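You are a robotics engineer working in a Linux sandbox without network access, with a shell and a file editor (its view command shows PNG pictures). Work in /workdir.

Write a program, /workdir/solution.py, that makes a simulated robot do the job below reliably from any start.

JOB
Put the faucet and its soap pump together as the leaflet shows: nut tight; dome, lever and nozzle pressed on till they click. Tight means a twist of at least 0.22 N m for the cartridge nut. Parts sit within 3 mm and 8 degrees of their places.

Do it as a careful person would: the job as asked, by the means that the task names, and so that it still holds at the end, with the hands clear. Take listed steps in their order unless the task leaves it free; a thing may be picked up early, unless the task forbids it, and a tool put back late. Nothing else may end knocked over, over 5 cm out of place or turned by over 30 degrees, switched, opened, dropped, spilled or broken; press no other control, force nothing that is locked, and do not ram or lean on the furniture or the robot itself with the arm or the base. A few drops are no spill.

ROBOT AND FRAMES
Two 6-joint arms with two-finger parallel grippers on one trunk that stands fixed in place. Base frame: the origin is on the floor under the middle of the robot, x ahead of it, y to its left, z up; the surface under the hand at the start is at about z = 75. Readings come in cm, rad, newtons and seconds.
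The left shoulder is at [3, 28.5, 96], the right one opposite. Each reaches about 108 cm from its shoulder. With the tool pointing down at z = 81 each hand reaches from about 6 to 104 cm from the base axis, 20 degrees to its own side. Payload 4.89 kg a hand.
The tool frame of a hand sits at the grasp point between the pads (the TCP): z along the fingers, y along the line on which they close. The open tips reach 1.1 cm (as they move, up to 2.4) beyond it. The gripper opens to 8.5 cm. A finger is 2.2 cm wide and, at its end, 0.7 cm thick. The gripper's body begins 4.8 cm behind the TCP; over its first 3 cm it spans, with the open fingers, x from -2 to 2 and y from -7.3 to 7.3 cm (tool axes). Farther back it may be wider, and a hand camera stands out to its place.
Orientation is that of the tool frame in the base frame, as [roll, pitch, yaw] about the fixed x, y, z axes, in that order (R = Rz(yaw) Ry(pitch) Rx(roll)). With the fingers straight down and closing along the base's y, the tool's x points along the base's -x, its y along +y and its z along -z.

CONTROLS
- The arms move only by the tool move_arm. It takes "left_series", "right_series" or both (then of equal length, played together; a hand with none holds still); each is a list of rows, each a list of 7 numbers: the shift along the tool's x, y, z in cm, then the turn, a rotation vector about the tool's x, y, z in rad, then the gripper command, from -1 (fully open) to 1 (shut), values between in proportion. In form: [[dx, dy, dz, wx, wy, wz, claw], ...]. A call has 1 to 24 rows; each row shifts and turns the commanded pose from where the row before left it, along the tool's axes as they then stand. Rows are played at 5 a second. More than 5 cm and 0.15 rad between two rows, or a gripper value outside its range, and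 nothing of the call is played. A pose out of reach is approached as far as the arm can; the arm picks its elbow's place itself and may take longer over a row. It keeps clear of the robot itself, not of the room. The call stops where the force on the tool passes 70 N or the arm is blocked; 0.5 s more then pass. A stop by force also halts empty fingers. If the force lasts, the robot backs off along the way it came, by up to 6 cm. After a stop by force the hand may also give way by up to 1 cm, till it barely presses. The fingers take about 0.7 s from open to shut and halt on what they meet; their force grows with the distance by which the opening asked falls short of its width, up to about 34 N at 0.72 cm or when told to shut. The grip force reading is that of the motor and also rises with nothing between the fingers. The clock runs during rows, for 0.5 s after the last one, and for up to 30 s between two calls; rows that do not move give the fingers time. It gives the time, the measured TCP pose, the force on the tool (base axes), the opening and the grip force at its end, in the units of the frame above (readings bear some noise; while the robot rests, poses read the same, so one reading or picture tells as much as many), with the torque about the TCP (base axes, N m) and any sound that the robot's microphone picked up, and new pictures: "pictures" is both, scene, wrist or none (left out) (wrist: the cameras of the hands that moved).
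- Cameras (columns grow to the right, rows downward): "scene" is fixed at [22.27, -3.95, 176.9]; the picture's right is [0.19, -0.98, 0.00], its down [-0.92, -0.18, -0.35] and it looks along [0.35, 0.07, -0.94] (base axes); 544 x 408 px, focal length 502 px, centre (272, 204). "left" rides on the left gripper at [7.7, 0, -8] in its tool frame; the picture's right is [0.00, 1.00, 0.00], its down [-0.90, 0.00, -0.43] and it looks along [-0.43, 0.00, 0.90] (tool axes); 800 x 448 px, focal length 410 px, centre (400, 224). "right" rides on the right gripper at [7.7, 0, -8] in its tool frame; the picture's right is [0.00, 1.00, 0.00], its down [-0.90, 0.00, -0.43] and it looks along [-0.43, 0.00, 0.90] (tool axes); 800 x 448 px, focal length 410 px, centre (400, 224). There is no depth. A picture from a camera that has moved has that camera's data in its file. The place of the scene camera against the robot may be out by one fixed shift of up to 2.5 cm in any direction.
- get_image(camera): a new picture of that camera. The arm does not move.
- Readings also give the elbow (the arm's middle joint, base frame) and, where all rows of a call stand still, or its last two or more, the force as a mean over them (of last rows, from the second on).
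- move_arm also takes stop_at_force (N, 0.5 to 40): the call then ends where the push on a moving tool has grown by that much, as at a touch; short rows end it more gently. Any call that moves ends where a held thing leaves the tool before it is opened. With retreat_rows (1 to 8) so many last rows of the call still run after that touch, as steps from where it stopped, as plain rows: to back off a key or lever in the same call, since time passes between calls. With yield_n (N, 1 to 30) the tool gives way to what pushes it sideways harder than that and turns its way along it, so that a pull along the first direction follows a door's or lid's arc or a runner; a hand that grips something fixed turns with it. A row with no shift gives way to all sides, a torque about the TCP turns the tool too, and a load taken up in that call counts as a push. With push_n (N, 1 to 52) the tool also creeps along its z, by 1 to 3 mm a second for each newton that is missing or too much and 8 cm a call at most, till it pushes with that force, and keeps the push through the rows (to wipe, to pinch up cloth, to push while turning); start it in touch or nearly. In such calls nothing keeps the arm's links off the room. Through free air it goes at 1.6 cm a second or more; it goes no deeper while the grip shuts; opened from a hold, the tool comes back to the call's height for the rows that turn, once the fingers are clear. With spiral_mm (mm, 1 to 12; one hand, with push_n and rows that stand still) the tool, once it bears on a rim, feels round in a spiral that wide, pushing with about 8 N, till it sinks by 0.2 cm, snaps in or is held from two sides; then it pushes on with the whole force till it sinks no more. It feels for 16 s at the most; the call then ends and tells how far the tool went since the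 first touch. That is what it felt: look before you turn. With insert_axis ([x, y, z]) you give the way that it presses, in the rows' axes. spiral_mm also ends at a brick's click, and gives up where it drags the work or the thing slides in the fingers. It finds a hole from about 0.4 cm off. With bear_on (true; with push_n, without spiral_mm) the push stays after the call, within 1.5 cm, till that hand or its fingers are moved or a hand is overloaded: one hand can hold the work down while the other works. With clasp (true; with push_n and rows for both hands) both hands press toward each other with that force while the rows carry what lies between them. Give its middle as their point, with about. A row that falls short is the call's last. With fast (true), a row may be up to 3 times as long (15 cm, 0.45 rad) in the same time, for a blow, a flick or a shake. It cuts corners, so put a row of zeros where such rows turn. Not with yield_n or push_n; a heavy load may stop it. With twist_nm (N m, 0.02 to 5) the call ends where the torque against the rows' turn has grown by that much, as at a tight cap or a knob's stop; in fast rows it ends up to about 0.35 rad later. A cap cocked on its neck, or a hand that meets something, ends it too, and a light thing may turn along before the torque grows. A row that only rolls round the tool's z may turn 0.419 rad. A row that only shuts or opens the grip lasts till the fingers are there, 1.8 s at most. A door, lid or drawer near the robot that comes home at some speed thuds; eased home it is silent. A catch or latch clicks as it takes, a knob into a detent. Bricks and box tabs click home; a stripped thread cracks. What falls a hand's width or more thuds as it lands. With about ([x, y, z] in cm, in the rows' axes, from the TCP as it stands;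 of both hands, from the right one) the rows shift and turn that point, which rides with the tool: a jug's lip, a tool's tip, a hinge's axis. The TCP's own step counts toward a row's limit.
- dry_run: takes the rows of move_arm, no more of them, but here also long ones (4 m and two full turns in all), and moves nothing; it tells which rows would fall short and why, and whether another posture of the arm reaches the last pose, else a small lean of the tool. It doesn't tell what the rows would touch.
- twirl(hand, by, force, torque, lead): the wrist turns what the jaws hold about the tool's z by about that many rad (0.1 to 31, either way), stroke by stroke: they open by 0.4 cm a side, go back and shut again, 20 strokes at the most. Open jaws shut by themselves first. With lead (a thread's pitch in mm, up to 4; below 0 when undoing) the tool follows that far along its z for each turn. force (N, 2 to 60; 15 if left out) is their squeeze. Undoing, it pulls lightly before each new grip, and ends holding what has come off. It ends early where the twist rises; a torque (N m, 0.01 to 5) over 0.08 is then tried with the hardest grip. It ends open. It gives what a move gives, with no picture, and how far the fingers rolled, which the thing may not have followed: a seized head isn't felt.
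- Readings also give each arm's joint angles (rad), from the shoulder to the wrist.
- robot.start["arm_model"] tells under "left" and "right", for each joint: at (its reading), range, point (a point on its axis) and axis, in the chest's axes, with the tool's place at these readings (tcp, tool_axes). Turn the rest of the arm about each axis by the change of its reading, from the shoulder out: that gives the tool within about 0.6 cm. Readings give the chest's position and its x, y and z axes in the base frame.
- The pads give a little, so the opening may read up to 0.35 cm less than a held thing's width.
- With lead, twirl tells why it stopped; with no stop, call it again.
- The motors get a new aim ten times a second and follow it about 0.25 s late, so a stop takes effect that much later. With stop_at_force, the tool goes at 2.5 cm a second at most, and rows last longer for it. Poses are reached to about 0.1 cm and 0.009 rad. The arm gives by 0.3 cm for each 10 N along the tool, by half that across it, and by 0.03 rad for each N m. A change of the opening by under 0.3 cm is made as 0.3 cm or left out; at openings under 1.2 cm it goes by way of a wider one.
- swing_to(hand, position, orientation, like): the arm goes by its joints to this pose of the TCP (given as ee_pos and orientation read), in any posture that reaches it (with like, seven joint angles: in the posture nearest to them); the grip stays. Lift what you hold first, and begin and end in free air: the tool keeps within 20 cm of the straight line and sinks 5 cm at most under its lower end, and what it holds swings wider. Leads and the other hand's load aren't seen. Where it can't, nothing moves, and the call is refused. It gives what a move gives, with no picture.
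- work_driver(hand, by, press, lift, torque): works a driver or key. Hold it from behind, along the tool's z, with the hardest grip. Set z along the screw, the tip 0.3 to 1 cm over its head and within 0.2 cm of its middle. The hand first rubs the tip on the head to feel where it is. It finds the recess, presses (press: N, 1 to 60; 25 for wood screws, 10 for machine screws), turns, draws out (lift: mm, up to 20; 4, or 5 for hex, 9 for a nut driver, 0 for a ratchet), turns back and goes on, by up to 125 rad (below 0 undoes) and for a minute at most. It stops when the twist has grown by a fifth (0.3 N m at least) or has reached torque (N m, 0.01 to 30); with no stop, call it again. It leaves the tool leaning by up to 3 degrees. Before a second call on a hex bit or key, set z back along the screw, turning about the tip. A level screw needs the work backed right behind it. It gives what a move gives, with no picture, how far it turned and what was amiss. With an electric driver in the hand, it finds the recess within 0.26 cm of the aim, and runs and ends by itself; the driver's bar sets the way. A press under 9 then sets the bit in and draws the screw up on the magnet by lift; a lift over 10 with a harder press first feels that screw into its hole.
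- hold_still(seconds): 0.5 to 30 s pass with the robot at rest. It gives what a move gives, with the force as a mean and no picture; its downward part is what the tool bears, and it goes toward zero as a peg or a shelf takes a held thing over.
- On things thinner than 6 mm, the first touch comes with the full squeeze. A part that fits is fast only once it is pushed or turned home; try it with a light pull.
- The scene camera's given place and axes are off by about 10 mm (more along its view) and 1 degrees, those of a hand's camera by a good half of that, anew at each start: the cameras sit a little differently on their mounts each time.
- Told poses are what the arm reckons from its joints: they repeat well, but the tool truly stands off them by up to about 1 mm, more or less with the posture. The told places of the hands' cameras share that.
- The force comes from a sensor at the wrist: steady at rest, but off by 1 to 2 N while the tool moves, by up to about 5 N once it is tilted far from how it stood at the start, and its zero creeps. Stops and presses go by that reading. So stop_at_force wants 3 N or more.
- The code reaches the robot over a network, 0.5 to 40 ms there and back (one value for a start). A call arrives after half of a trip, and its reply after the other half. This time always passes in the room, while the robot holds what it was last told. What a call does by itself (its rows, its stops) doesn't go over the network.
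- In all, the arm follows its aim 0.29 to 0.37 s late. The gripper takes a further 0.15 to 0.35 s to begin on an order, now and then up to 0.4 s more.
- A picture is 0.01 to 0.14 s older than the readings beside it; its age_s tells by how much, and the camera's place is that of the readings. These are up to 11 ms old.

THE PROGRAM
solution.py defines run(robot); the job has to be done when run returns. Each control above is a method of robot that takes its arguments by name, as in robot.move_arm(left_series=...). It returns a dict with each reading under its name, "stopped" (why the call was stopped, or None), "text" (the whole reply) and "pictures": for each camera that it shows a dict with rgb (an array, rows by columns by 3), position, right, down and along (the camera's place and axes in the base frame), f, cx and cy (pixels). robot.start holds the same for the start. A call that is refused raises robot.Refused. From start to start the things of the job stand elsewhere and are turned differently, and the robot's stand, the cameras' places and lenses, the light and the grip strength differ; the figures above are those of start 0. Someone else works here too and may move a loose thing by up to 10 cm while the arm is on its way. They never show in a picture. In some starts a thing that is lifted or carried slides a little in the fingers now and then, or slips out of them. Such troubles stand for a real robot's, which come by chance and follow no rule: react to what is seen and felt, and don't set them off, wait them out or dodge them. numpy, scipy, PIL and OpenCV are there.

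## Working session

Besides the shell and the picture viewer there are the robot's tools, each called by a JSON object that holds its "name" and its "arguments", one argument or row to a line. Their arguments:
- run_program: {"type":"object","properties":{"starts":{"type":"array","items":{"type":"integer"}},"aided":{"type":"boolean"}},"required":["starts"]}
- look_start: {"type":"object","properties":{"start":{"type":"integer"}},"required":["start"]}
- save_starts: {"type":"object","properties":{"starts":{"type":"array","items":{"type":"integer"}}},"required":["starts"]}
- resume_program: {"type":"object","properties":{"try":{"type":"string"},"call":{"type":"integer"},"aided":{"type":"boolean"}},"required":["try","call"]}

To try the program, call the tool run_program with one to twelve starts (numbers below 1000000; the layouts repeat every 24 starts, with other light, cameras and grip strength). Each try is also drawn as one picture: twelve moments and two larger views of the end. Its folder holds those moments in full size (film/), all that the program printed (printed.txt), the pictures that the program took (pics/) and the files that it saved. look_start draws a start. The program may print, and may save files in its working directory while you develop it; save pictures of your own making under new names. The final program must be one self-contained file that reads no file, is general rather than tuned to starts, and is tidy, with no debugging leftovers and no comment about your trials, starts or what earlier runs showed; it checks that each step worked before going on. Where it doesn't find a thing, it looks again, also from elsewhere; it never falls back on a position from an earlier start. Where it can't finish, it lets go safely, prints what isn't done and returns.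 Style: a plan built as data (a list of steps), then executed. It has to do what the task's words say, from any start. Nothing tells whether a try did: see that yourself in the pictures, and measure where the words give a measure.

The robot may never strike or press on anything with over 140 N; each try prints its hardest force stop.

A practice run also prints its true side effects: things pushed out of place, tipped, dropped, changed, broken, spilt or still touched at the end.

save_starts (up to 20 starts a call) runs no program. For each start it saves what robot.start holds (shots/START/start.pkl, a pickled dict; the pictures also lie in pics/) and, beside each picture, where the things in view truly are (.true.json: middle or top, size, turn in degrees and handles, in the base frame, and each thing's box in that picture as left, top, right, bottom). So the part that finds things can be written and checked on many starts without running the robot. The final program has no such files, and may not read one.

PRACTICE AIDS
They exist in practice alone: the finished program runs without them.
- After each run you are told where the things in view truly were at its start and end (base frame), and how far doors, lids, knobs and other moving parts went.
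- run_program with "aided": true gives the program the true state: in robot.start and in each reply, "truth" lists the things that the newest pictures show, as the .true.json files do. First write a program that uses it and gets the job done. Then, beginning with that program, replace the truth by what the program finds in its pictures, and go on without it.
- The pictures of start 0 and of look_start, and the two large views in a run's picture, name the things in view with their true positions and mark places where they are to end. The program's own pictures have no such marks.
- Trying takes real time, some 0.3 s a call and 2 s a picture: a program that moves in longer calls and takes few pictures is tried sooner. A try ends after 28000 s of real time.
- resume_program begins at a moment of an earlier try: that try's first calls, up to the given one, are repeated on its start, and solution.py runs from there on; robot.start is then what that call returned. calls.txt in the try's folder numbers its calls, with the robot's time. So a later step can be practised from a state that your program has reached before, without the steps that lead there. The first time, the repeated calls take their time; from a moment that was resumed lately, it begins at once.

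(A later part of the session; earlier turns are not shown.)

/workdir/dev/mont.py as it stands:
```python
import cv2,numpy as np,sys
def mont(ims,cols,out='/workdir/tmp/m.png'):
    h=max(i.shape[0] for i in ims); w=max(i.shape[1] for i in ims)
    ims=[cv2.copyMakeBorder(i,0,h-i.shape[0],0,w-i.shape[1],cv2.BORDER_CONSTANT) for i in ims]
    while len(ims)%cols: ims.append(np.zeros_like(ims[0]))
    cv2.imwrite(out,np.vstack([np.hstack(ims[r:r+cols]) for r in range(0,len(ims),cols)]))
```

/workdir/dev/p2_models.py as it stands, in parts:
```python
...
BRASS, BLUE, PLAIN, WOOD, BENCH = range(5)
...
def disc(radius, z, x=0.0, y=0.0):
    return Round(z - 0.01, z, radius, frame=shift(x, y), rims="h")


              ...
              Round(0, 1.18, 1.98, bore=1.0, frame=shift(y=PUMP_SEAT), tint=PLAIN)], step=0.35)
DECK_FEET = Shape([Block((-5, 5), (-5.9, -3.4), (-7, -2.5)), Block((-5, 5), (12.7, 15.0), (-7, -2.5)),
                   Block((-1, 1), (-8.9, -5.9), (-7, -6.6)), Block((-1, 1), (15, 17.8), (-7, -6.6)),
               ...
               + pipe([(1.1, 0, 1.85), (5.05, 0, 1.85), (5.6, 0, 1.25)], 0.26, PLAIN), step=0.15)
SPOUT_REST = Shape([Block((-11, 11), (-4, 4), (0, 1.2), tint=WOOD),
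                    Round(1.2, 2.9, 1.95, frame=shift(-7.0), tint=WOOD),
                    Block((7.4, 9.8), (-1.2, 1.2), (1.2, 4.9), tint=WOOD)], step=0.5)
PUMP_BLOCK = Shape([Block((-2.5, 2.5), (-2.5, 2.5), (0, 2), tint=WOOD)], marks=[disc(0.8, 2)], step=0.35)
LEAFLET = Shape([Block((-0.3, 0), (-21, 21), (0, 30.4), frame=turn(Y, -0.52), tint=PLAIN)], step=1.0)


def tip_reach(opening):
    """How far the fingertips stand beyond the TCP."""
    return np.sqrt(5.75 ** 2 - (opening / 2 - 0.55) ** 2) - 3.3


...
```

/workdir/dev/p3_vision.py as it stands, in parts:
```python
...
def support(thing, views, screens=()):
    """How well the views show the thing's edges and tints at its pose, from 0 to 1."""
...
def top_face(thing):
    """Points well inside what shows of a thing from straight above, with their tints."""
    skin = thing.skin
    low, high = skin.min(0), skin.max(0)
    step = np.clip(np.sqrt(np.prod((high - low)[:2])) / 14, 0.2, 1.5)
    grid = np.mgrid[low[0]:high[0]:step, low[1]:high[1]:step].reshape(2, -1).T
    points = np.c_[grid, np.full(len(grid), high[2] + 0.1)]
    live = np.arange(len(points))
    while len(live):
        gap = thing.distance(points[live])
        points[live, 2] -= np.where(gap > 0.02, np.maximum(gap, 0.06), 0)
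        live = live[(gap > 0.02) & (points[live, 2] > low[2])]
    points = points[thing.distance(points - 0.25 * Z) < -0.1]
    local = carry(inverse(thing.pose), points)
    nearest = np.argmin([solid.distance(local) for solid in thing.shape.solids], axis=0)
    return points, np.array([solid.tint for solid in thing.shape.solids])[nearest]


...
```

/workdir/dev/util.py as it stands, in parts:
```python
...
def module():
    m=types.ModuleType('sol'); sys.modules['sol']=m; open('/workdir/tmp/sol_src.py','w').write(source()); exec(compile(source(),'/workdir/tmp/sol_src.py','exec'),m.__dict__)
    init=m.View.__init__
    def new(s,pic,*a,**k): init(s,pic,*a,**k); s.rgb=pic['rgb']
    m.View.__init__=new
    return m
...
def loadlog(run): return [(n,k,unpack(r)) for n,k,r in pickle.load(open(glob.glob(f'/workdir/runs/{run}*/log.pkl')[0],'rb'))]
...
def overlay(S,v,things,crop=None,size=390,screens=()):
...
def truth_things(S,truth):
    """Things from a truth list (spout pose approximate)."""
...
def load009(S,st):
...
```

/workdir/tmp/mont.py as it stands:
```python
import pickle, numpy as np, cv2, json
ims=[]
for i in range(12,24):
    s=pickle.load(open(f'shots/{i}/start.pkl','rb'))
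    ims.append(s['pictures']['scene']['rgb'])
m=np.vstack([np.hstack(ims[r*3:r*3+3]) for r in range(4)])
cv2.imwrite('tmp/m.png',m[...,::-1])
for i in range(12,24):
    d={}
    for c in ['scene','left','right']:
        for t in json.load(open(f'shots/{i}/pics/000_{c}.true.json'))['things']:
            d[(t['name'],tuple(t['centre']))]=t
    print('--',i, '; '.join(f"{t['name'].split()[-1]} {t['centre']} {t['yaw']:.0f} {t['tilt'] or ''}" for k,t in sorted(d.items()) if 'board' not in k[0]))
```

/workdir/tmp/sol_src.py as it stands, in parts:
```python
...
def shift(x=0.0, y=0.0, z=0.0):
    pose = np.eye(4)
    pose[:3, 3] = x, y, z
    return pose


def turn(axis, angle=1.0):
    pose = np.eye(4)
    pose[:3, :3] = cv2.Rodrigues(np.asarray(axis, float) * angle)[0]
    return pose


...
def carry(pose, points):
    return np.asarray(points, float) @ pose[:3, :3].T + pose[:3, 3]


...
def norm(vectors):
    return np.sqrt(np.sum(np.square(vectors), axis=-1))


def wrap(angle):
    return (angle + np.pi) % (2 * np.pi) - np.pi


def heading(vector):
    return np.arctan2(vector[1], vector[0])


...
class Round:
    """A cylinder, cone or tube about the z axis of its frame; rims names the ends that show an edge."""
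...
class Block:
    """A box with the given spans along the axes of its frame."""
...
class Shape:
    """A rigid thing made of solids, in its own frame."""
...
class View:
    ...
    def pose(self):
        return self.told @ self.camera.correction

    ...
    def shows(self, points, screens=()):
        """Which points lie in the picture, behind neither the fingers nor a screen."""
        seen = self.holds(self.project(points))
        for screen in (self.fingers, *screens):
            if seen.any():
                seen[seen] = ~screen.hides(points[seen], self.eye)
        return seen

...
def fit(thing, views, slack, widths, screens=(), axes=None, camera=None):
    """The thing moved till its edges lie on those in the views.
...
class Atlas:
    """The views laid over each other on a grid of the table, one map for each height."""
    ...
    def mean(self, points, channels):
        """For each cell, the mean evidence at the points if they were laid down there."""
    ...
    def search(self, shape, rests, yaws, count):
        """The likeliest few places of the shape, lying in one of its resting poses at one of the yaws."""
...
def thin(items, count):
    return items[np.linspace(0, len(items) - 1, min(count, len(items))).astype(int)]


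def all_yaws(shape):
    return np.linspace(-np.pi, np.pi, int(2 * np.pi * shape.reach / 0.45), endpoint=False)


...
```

View /workdir/tmp/m.png

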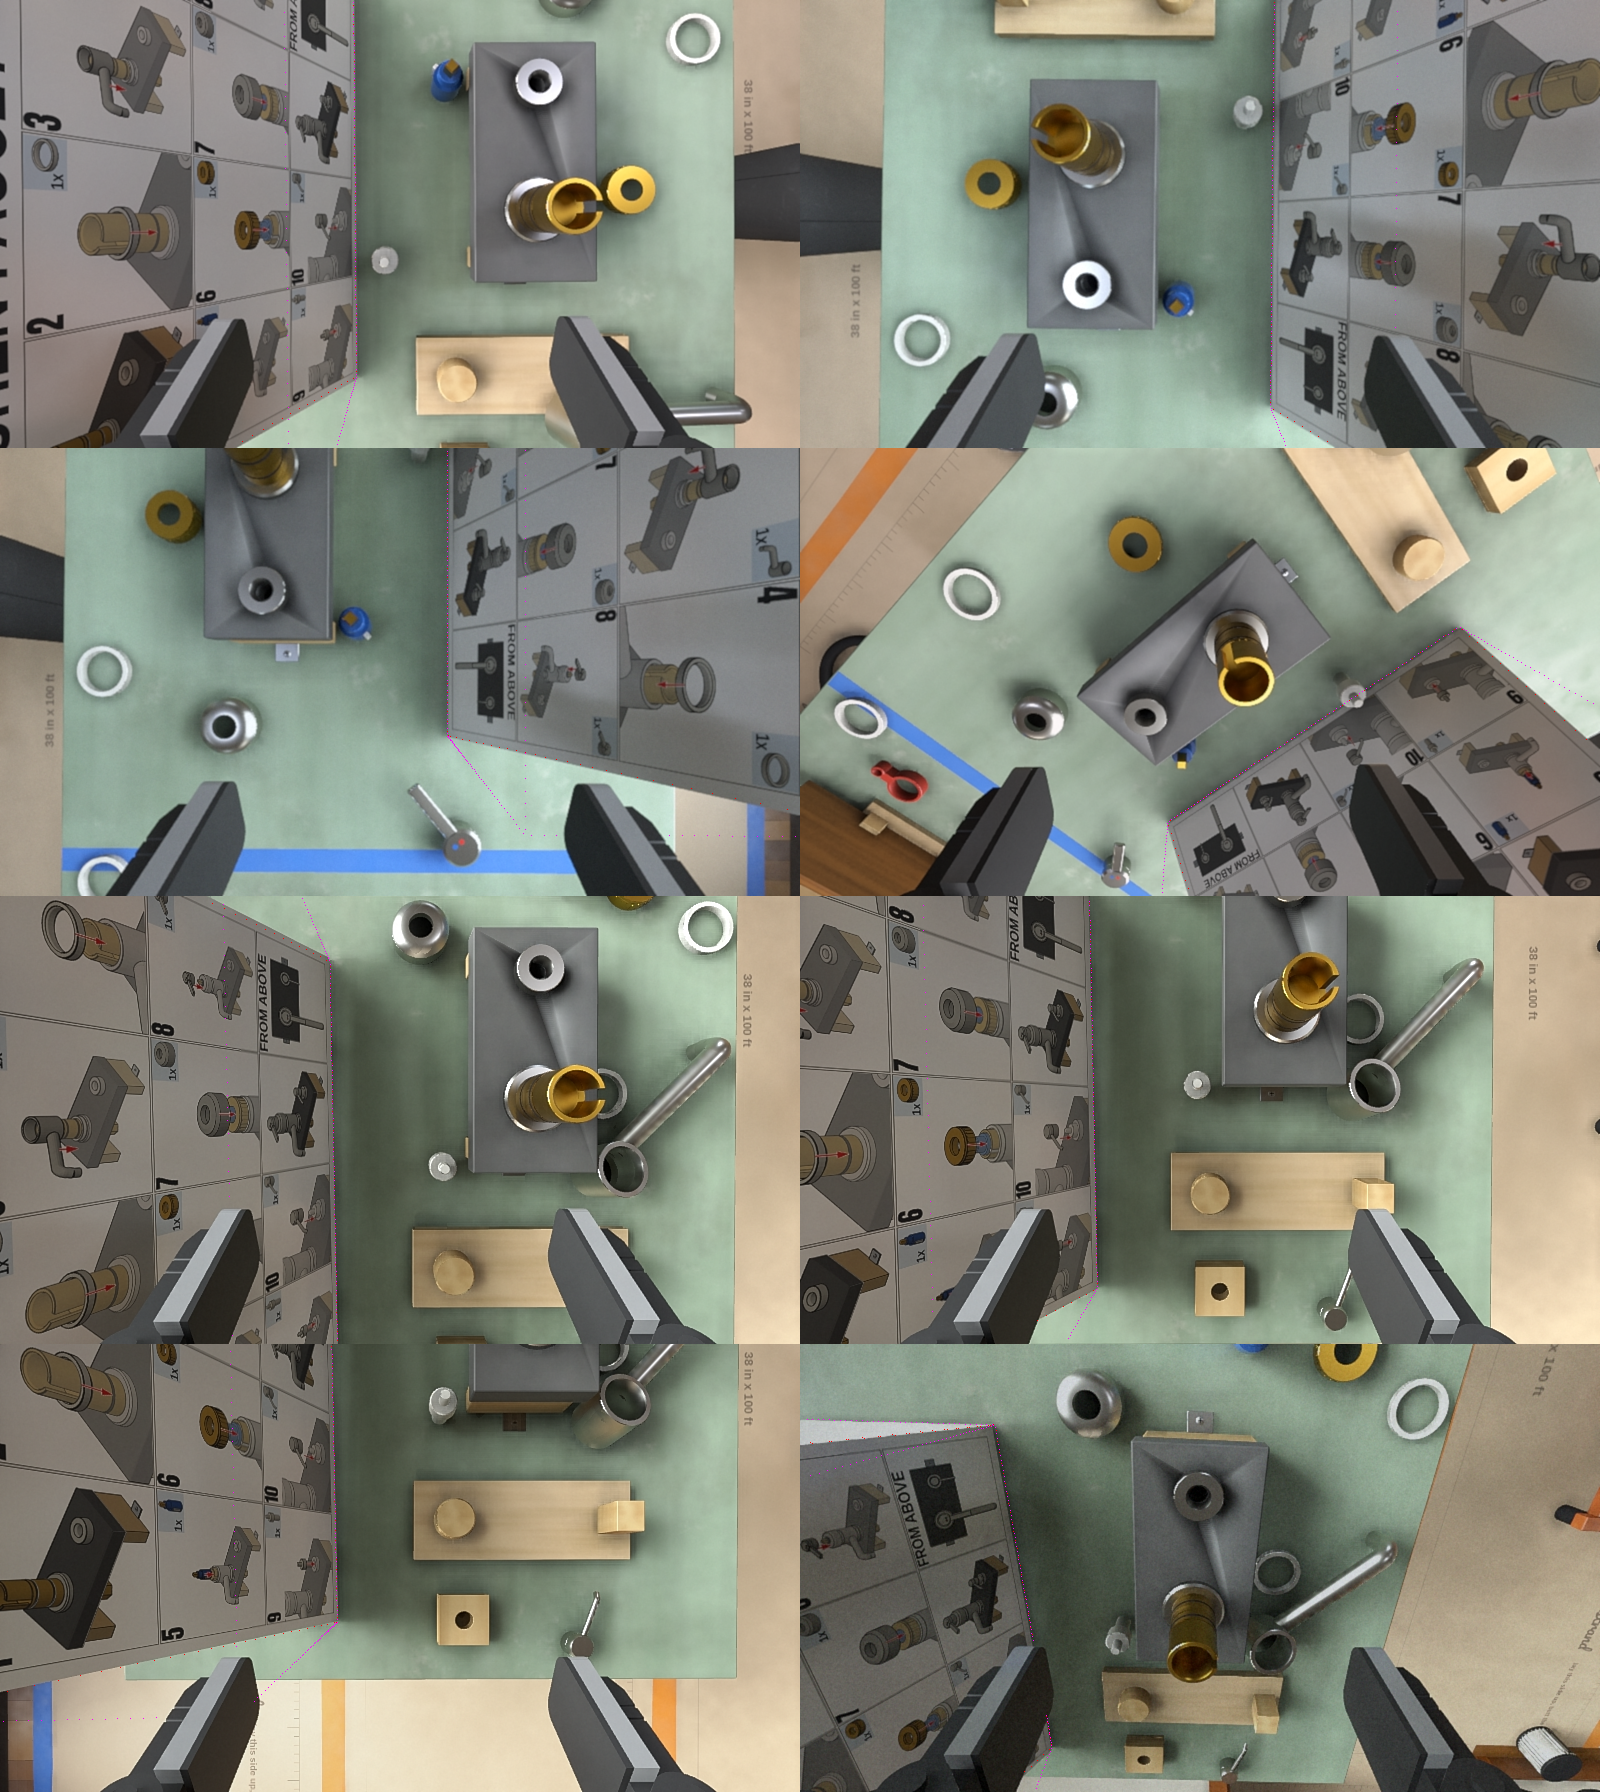

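```bash
cd /workdir; python - <<'E'
s=open('dev/p2_models.py').read()
a=s.index('DECK_FEET = '); b=s.index('RING = ')
s=s[:a]+'''DECK_FEET = Shape([Block((-5, 5), (-6.0, -3.9), (-7, -2.5)), Block((-5, 5), (12.4, 14.5), (-7, -2.5)),
                   Block((-1, 1), (-8.1, -6.0), (-7, -6.6)), Block((-1, 1), (14.5, 16.6), (-7, -6.6))], step=1.0)
'''+s[b:]
a=s.index('SPOUT_REST = '); b=s.index('def tip_reach')
s=s[:a]+'''SPOUT_REST = Shape([Block((-11, 11), (-4, 4), (0, 1.2), tint=WOOD),
                    Round(1.2, 3.2, 1.87, frame=shift(-7.05), tint=WOOD),
                    Block((7.6, 10.15), (-1.38, 1.38), (1.2, 4.9), tint=WOOD)], step=0.5)
PUMP_BLOCK = Shape([Block((-2.5, 2.5), (-2.5, 2.5), (0, 2), tint=WOOD)], marks=[disc(0.85, 2.01)], step=0.35)
LEAFLET = Shape([Block((-0.1, 0), (-21, 21), (0, 30.4), frame=turn(Y, -0.52), tint=PLAIN)], step=1.0)
LEAFLET_FOOT = Shape([Block((-0.1, 0), (-21, 21), (0, 6), frame=turn(Y, -0.52), tint=PLAIN)], step=1.0)
LEAFLET_STAND = Shape([Block((-3.5, 0), (-21, 21), (0, 30.4), frame=turn(Y, -0.52)),
                       Block((-19.3, -6.5), (-21, 21), (0, 11)), Block((-18, -12.5), (-21, 21), (11, 22))], step=1.5)


'''+s[b:]
open('dev/p2_models.py','w').write(s)
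E
cat > dev/t6.py <<'E'
from util import *
S=module(); 
sh,tn,Y,X,Z=S.shift,S.turn,S.Y,S.X,S.Z
up=[sh(z=75)]
spout=[sh(z=z)@tn(Y,np.radians(a)) for a,z in ((0,76.2),(15,75.66),(19,77.04),(10,75.45))]+[sh(z=77.5)@tn(Y,.085)@tn(X,s*np.pi/2) for s in (1,-1)]
kinds={'RING':(up,0),'NUT':(up,0),'DOME':(up,0),'PUMP':(up,0),'CARTRIDGE':(up,1),'LEVER':(up,1),'NOZZLE':(up,1),'SPOUT':(spout,1),'SPOUT_REST':(up,1),'PUMP_BLOCK':(up,1)}
for st in map(int,sys.argv[1:]):
    vs,deck,truth=load009(S,st); T=truth_things(S,truth)
    t0=time.time()
    corners=S.carry(deck.pose,[(-34,-40,0),(32,54,0)])
    A=S.Atlas(vs,corners.min(0),corners.max(0),[deck])
    print('start',st)
    for n,(rests,keyed) in kinds.items():
        shape=getattr(S,n); t1=time.time()
        c=A.search(shape,rests,S.all_yaws(shape) if keyed else [0],5); t2=time.time()
        res=[]
        for t in c:
            near=sorted([v for v in vs if v.shows(S.thin(t.skin,30),[deck]).mean()>.6],key=lambda v:S.norm(v.eye-t.middle))[:4]
            f=S.fit(t,near,[.5,.5,.1,.01,.01,.2] if n!='SPOUT' else [.7,.7,.5,.1,.1,.1],(4,3,2,1.5,1,1),[deck]) if near else t
            tr=[T[k] for k in T if k.rstrip('2')==n]
            d=min([S.norm(u.middle-f.middle) for u in tr]+[99])
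            ya=min([abs(S.wrap(S.heading(u.pose[:3,0])-S.heading(f.pose[:3,0]))) for u in tr]+[9])*keyed
            res.append(f'{t.score:.2f}>{f.score:.2f}'+(f'*({d:.2f},{np.degrees(ya):.0f})' if d<2.5 else ''))
        print(f'  {n:10s}',' '.join(res),f'  t {t2-t1:.1f} {time.time()-t2:.1f}')
E
python dev/t6.py 0 1 2
```

```text
start 0
  RING       0.81>0.70*(0.28,0) 0.80>0.79*(0.16,0) 0.45>0.23 0.33>0.22 0.31>0.18   t 0.8 0.7
  NUT        0.24>0.18 0.23>0.15 0.22>0.82*(0.05,0) 0.20>0.26 0.20>0.25   t 0.4 0.7
  DOME       0.64>0.60*(0.13,0) 0.35>0.22 0.34>0.18 0.32>0.21 0.32>0.16   t 1.1 1.0
  PUMP       0.52>0.56*(0.14,0) 0.41>0.25 0.38>0.21 0.37>0.20 0.36>0.22   t 1.1 1.0
  CARTRIDGE  0.49>0.50*(0.26,176) 0.23>0.13 0.21>0.09 0.20>0.13 0.19>0.10   t 1.3 1.0
  LEVER      0.76>0.63*(0.17,0) 0.49>0.21 0.44>0.20 0.43>0.26 0.39>0.16   t 0.7 1.4
  NOZZLE     0.53>0.31 0.48>0.23 0.47>0.22 0.46>0.17 0.45>0.19   t 0.6 1.2
  SPOUT      0.61>0.48*(0.08,0) 0.54>0.45*(0.28,1) 0.45>0.31*(0.14,1) 0.38>0.29*(1.80,5) 0.36>0.44   t 4.6 1.4
  SPOUT_REST 0.60>0.56*(0.12,0) 0.37>0.32 0.35>0.24 0.31>0.29 0.29>0.23   t 0.5 0.5
  PUMP_BLOCK 0.76>0.73*(0.09,90) 0.43>0.29 0.42>0.38 0.40>0.19 0.39>0.31   t 0.1 0.3
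start 1
  RING       0.86>0.67*(0.10,0) 0.84>0.70*(0.07,0) 0.50>0.22 0.33>0.14 0.32>0.22   t 0.6 0.4
  NUT        0.24>0.62*(0.05,0) 0.24>0.18 0.23>0.16 0.20>0.24 0.20>0.22   t 0.3 0.4
  DOME       0.71>0.52*(0.17,0) 0.36>0.21 0.35>0.24 0.35>0.21 0.35>0.19   t 0.8 0.6
  PUMP       0.70>0.67*(0.02,0) 0.46>0.26 0.44>0.23 0.40>0.27 0.40>0.19   t 0.8 0.6
  CARTRIDGE  0.53>0.52*(0.31,103) 0.20>0.15 0.20>0.08 0.19>0.19 0.19>0.10   t 1.0 0.8
  LEVER      0.76>0.63*(0.15,0) 0.47>0.32 0.47>0.33 0.44>0.24 0.38>0.24   t 0.5 0.8
  NOZZLE     0.70>0.55*(0.14,1) 0.56>0.23 0.51>0.19 0.51>0.24 0.50>0.15   t 0.4 0.7
  SPOUT      0.65>0.60*(0.15,0) 0.50>0.41*(0.47,0) 0.48>0.52*(0.30,0) 0.39>0.29 0.38>0.36   t 5.4 0.9
  SPOUT_REST 0.65>0.68*(0.14,0) 0.34>0.25 0.34>0.20 0.31>0.23 0.27>0.16   t 0.5 0.7
  PUMP_BLOCK 0.85>0.81*(0.09,0) 0.38>0.25 0.37>0.29 0.36>0.23 0.36>0.20   t 0.1 0.3
start 2
  RING       0.84>0.80*(0.15,0) 0.81>0.78*(0.08,0) 0.48>0.23 0.38>0.27 0.37>0.24   t 0.6 0.5
  NUT        0.25>0.82*(0.10,0) 0.24>0.17 0.24>0.16 0.20>0.29 0.20>0.26   t 0.3 0.6
  DOME       0.80>0.62*(0.14,0) 0.40>0.26 0.38>0.25 0.37>0.23 0.37>0.26   t 0.9 0.6
  PUMP       0.75>0.67*(0.18,0) 0.45>0.24 0.44>0.33 0.44>0.29 0.43>0.28   t 0.9 0.5
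  CARTRIDGE  0.56>0.64*(0.15,3) 0.24>0.11 0.22>0.11 0.22>0.12 0.21>0.15   t 1.1 0.5
  LEVER      0.79>0.67*(0.11,0) 0.58>0.33 0.54>0.24 0.54>0.22 0.47>0.30   t 0.5 1.0
  NOZZLE     0.69>0.55*(0.07,1) 0.61>0.31 0.58>0.33 0.55>0.21 0.55>0.31   t 0.4 0.8
  SPOUT      0.70>0.63*(0.08,1) 0.62>0.61*(0.15,1) 0.56>0.52*(0.20,1) 0.40>0.25 0.40>0.26   t 5.2 1.1
  SPOUT_REST 0.68>0.62*(0.13,0) 0.43>0.30 0.41>0.53 0.41>0.39 0.41>0.42   t 0.4 0.4
  PUMP_BLOCK 0.90>0.84*(0.14,180) 0.47>0.42 0.43>0.33 0.43>0.23 0.41>0.32   t 0.1 0.2
```

```bash
cd /workdir; sed -i 's/points = points\[thing.distance(points - 0.25 \* Z) < -0.1\]/points = points[thing.distance(points - 0.18 * Z) < -0.08]/' dev/p3_vision.py
cat > dev/t7.py <<'E'
from util import *
S=module()
st=int(sys.argv[1]); n=sys.argv[2]; w=float(sys.argv[3])
vs,deck,truth=load009(S,st); T=truth_things(S,truth); t=T[n]
near=sorted([v for v in vs if v.shows(S.thin(t.skin,30),[deck]).mean()>.6],key=lambda v:S.norm(v.eye-t.middle))[:8]
print([round(S.support(t,[v],[deck]),2) for v in near])
f=S.fit(t,near[:4],[.5,.5,.1,.01,.01,.2],(4,3,2,1.5,1,1),[deck]); print(f.score,f.pose-t.pose)
mont([overlay(S,v,[f],crop=w,size=400,screens=[deck]) for v in near],4)
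E
python dev/t7.py 0 NOZZLE 5
```

```text
[np.float64(0.48), np.float64(0.47), np.float64(0.37), np.float64(0.32), np.float64(0.39), np.float64(0.53), np.float64(0.49), np.float64(0.3)]
0.45545985905190267 [[ 0.    0.01  0.    0.08]
 [-0.01  0.    0.    0.02]
 [-0.   -0.   -0.   -0.  ]
 [ 0.    0.    0.    0.  ]]
```

View /workdir/tmp/m.png

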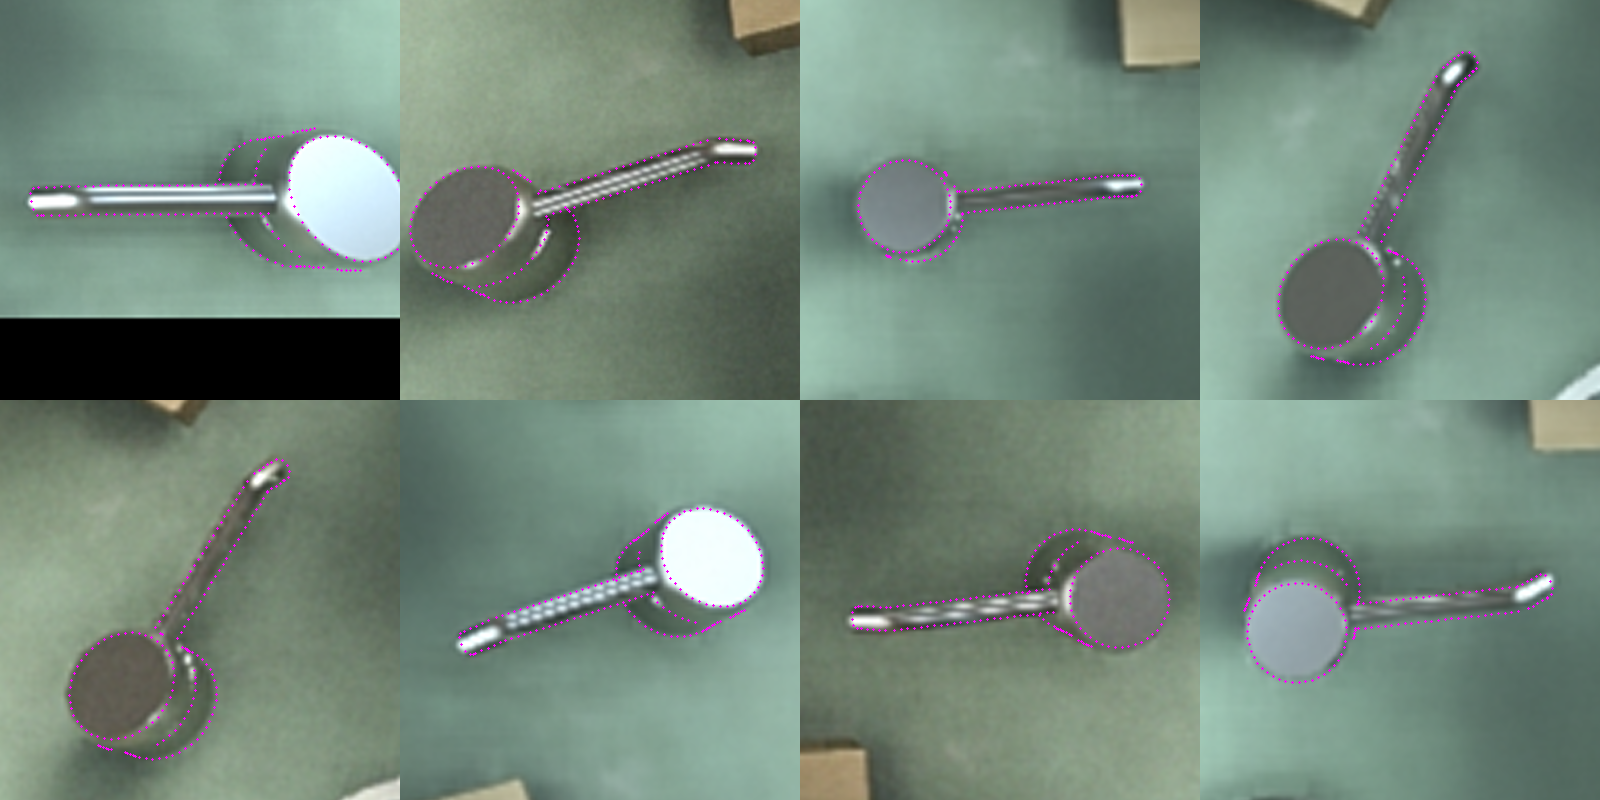

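```bash
cd /workdir; cat runs/006_start1/calls.txt | cut -c1-260 | head -40; python - <<'E'
import sys; sys.path.insert(0,'dev')
from util import *
log=loadlog('006_start1')
for n,k,r in log[1:]:
    if r.get('stopped'): print(n,{a:b for a,b in k.items() if 'series' not in a},r['stopped'],'|',r['text'][:900]); print(list(r)); break
E
```

```text
1 1.9 s move_arm
2 4.0 s move_arm
3 4.8 s move_arm
4 5.7 s move_arm
5 6.5 s move_arm
6 7.4 s move_arm
7 8.2 s move_arm
8 9.1 s move_arm
9 10.5 s move_arm
10 11.4 s move_arm
11 12.6 s move_arm
12 13.5 s move_arm
13 14.3 s move_arm
14 15.2 s move_arm
15 16.5 s move_arm
16 16.5 s get_image
17 21.8 s move_arm
18 22.7 s move_arm
19 23.5 s move_arm
20 24.8 s move_arm
21 25.7 s move_arm
22 25.7 s get_image
23 29.7 s move_arm
24 30.6 s move_arm
25 31.5 s move_arm
26 32.9 s move_arm
27 33.8 s move_arm
28 33.8 s get_image
29 37.2 s move_arm
30 38.1 s move_arm
31 38.9 s move_arm
32 40.2 s move_arm
33 41.0 s move_arm
34 41.0 s get_image
35 43.8 s move_arm
36 44.6 s move_arm
37 45.5 s move_arm
38 46.8 s move_arm
39 47.6 s move_arm
40 47.6 s get_imageTraceback (most recent call last):
  File "<stdin>", line 3, in <module>
  File "/workdir/dev/util.py", line 14, in loadlog
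    def loadlog(run): return [(n,k,unpack(r)) for n,k,r in pickle.load(open(glob.glob(f'/workdir/runs/{run}*/log.pkl')[0],'rb'))]
                                                                            ~~~~~~~~~~~~~~~~~~~~~~~~~~~~~~~~~~~~~~~~~~^^^
IndexError: list index out of range
```

```bash
cd /workdir; grep -i -m6 -A3 "stop" runs/006_start1/printed.txt | cut -c1-900; python - <<'E'
import sys; sys.path.insert(0,'dev')
from util import *
log=loadlog('009_start0')
print(list(log[1][2])); print(log[1][2]['text'])
E
```

```text
STOPPED stopped in row 24 (right hand): the force on the tool changed by as much as was asked; the commanded pose now lies on the row's line, as far along as the tool got
touch [ 41.95 -26.03  76.11] [ 3.14  -0.005  3.14 ] 8.53 0.3 [0.0, -0.2, 0.2] 21.8 stopped in row 24 (right hand): the force on the tool changed by as much as was asked; the commanded pose now lies on the row's line, as far along as the tool got
time_s: 21.8
left_ee_pos: [39.99, 50.01, 114.98]
left_orientation: [-3.142, 0.0, 3.141]
--
stopped in row 24 (right hand): the force on the tool changed by as much as was asked; the commanded pose now lies on the row's line, as far along as the tool got
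still [ 41.95 -26.04  76.11] [ 3.14  -0.005  3.14 ] 8.53 0.3 [-0.5, 0.0, 0.5] 22.7 None
up [ 41.9  -26.05  79.95] [-3.140e+00  2.000e-03 -3.135e+00] 8.53 0.1 [-0.5, 0.2, -0.1] 23.5 None
claw -0.6 [ 41.9  -26.04  79.96] [-3.140e+00  2.000e-03 -3.135e+00] 6.85 0.0 [-0.2, 0.2, -0.1] 24.8 None
STOPPED stopped in row 18 (right hand): the force on the tool changed by as much as was asked; the commanded pose now lies on the row's line, as far along as the tool got
touch [ 42.08 -26.    76.69] [-3.141  0.     3.14 ] 6.85 0.1 [-0.5, 0.1, 0.7] 29.7 stopped in row 18 (right hand): the force on the tool changed by as much as was asked; the commanded pose now lies on the row's line, as far along as the tool got
still [ 42.08 -25.99  76.69] [-3.139e+00  1.000e-03  3.140e+00] 6.85 0.1 [-0.4, 0.3, 0.4] 30.6 None
up [ 41.91 -25.94  79.98] [ 3.14  -0.005  3.14 ] 6.85 0.1 [-0.5, 0.1, -0.2] 31.5 None
claw -0.2 [ 42.01 -25.98  79.99] [ 3.14  -0.005  3.14 ] 5.12 0.1 [-0.4, 0.5, -0.1] 32.9 None
STOPPED stopped in row 14 (right hand): the force on the tool changed by as much as was asked; the commanded pose now lies on the row's line, as far along as the tool got
touch [ 42.   -25.99  77.06] [3.141e+00 3.000e-03 3.140e+00] 5.12 0.0 [-0.7, -0.3, 0.3] 37.2 stopped in row 14 (right hand): the force on the tool changed by as much as was asked; the commanded pose now lies on the row's line, as far along as the tool got
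still [ 41.99 -25.99  77.06] [3.141e+00 3.000e-03 3.140e+00] 5.12 0.1 [-0.7, 0.4, 0.2] 38.1 None
up [ 41.94 -26.    80.01] [3.141e+00 3.000e-03 3.140e+00] 5.12 0.0 [-0.2, 0.2, -0.3] 38.9 None
['stopped', 'text', 'time_s', 'left_ee_pos', 'left_orientation', 'left_force', 'left_torque', 'left_grip_width', 'left_finger_force', 'left_joint angles', 'left_elbow', 'right_ee_pos', 'right_orientation', 'right_force', 'right_torque', 'right_grip_width', 'right_finger_force', 'right_joint angles', 'right_elbow', "left joints allow a turn about the tool's z of", 'chest position', 'chest axes', 'truth', 'pictures']
time_s: 3.8
left_ee_pos: [49.95, 41.53, 107.44]
left_orientation: [-3.142, -0.445, -1.569]
left_force: [-1.0, -1.5, 0.1]
left_torque: [0.21, -0.14, 0.01]
left_grip_width: 8.52
left_finger_force: 0.0
left_joint angles: [-0.525, -0.127, 0.0, 1.866, 1.506, 1.189, 1.002]
left_elbow: [1.7, 38.69, 138.19]
right_ee_pos: [49.71, -26.04, 111.35]
right_orientation: [3.138, 0.0, 3.14]
right_force: [-0.1, -0.1, 0.0]
right_torque: [0.01, -0.02, -0.02]
right_grip_width: 8.52
right_finger_force: 0.0
right_joint angles: [0.056, -0.108, 0.0, 1.747, 1.641, 1.567, 0.058]
right_elbow: [1.41, -41.59, 138.31]
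left joints allow a turn about the tool's z of: [4.014, -1.92]
chest position: [-0.01, -0.0, 96.0]
chest axes: [[1.0, 0.0, 0.0], [0.0, 1.0, 0.0], [0.0, 0.0, 1.0]]
```

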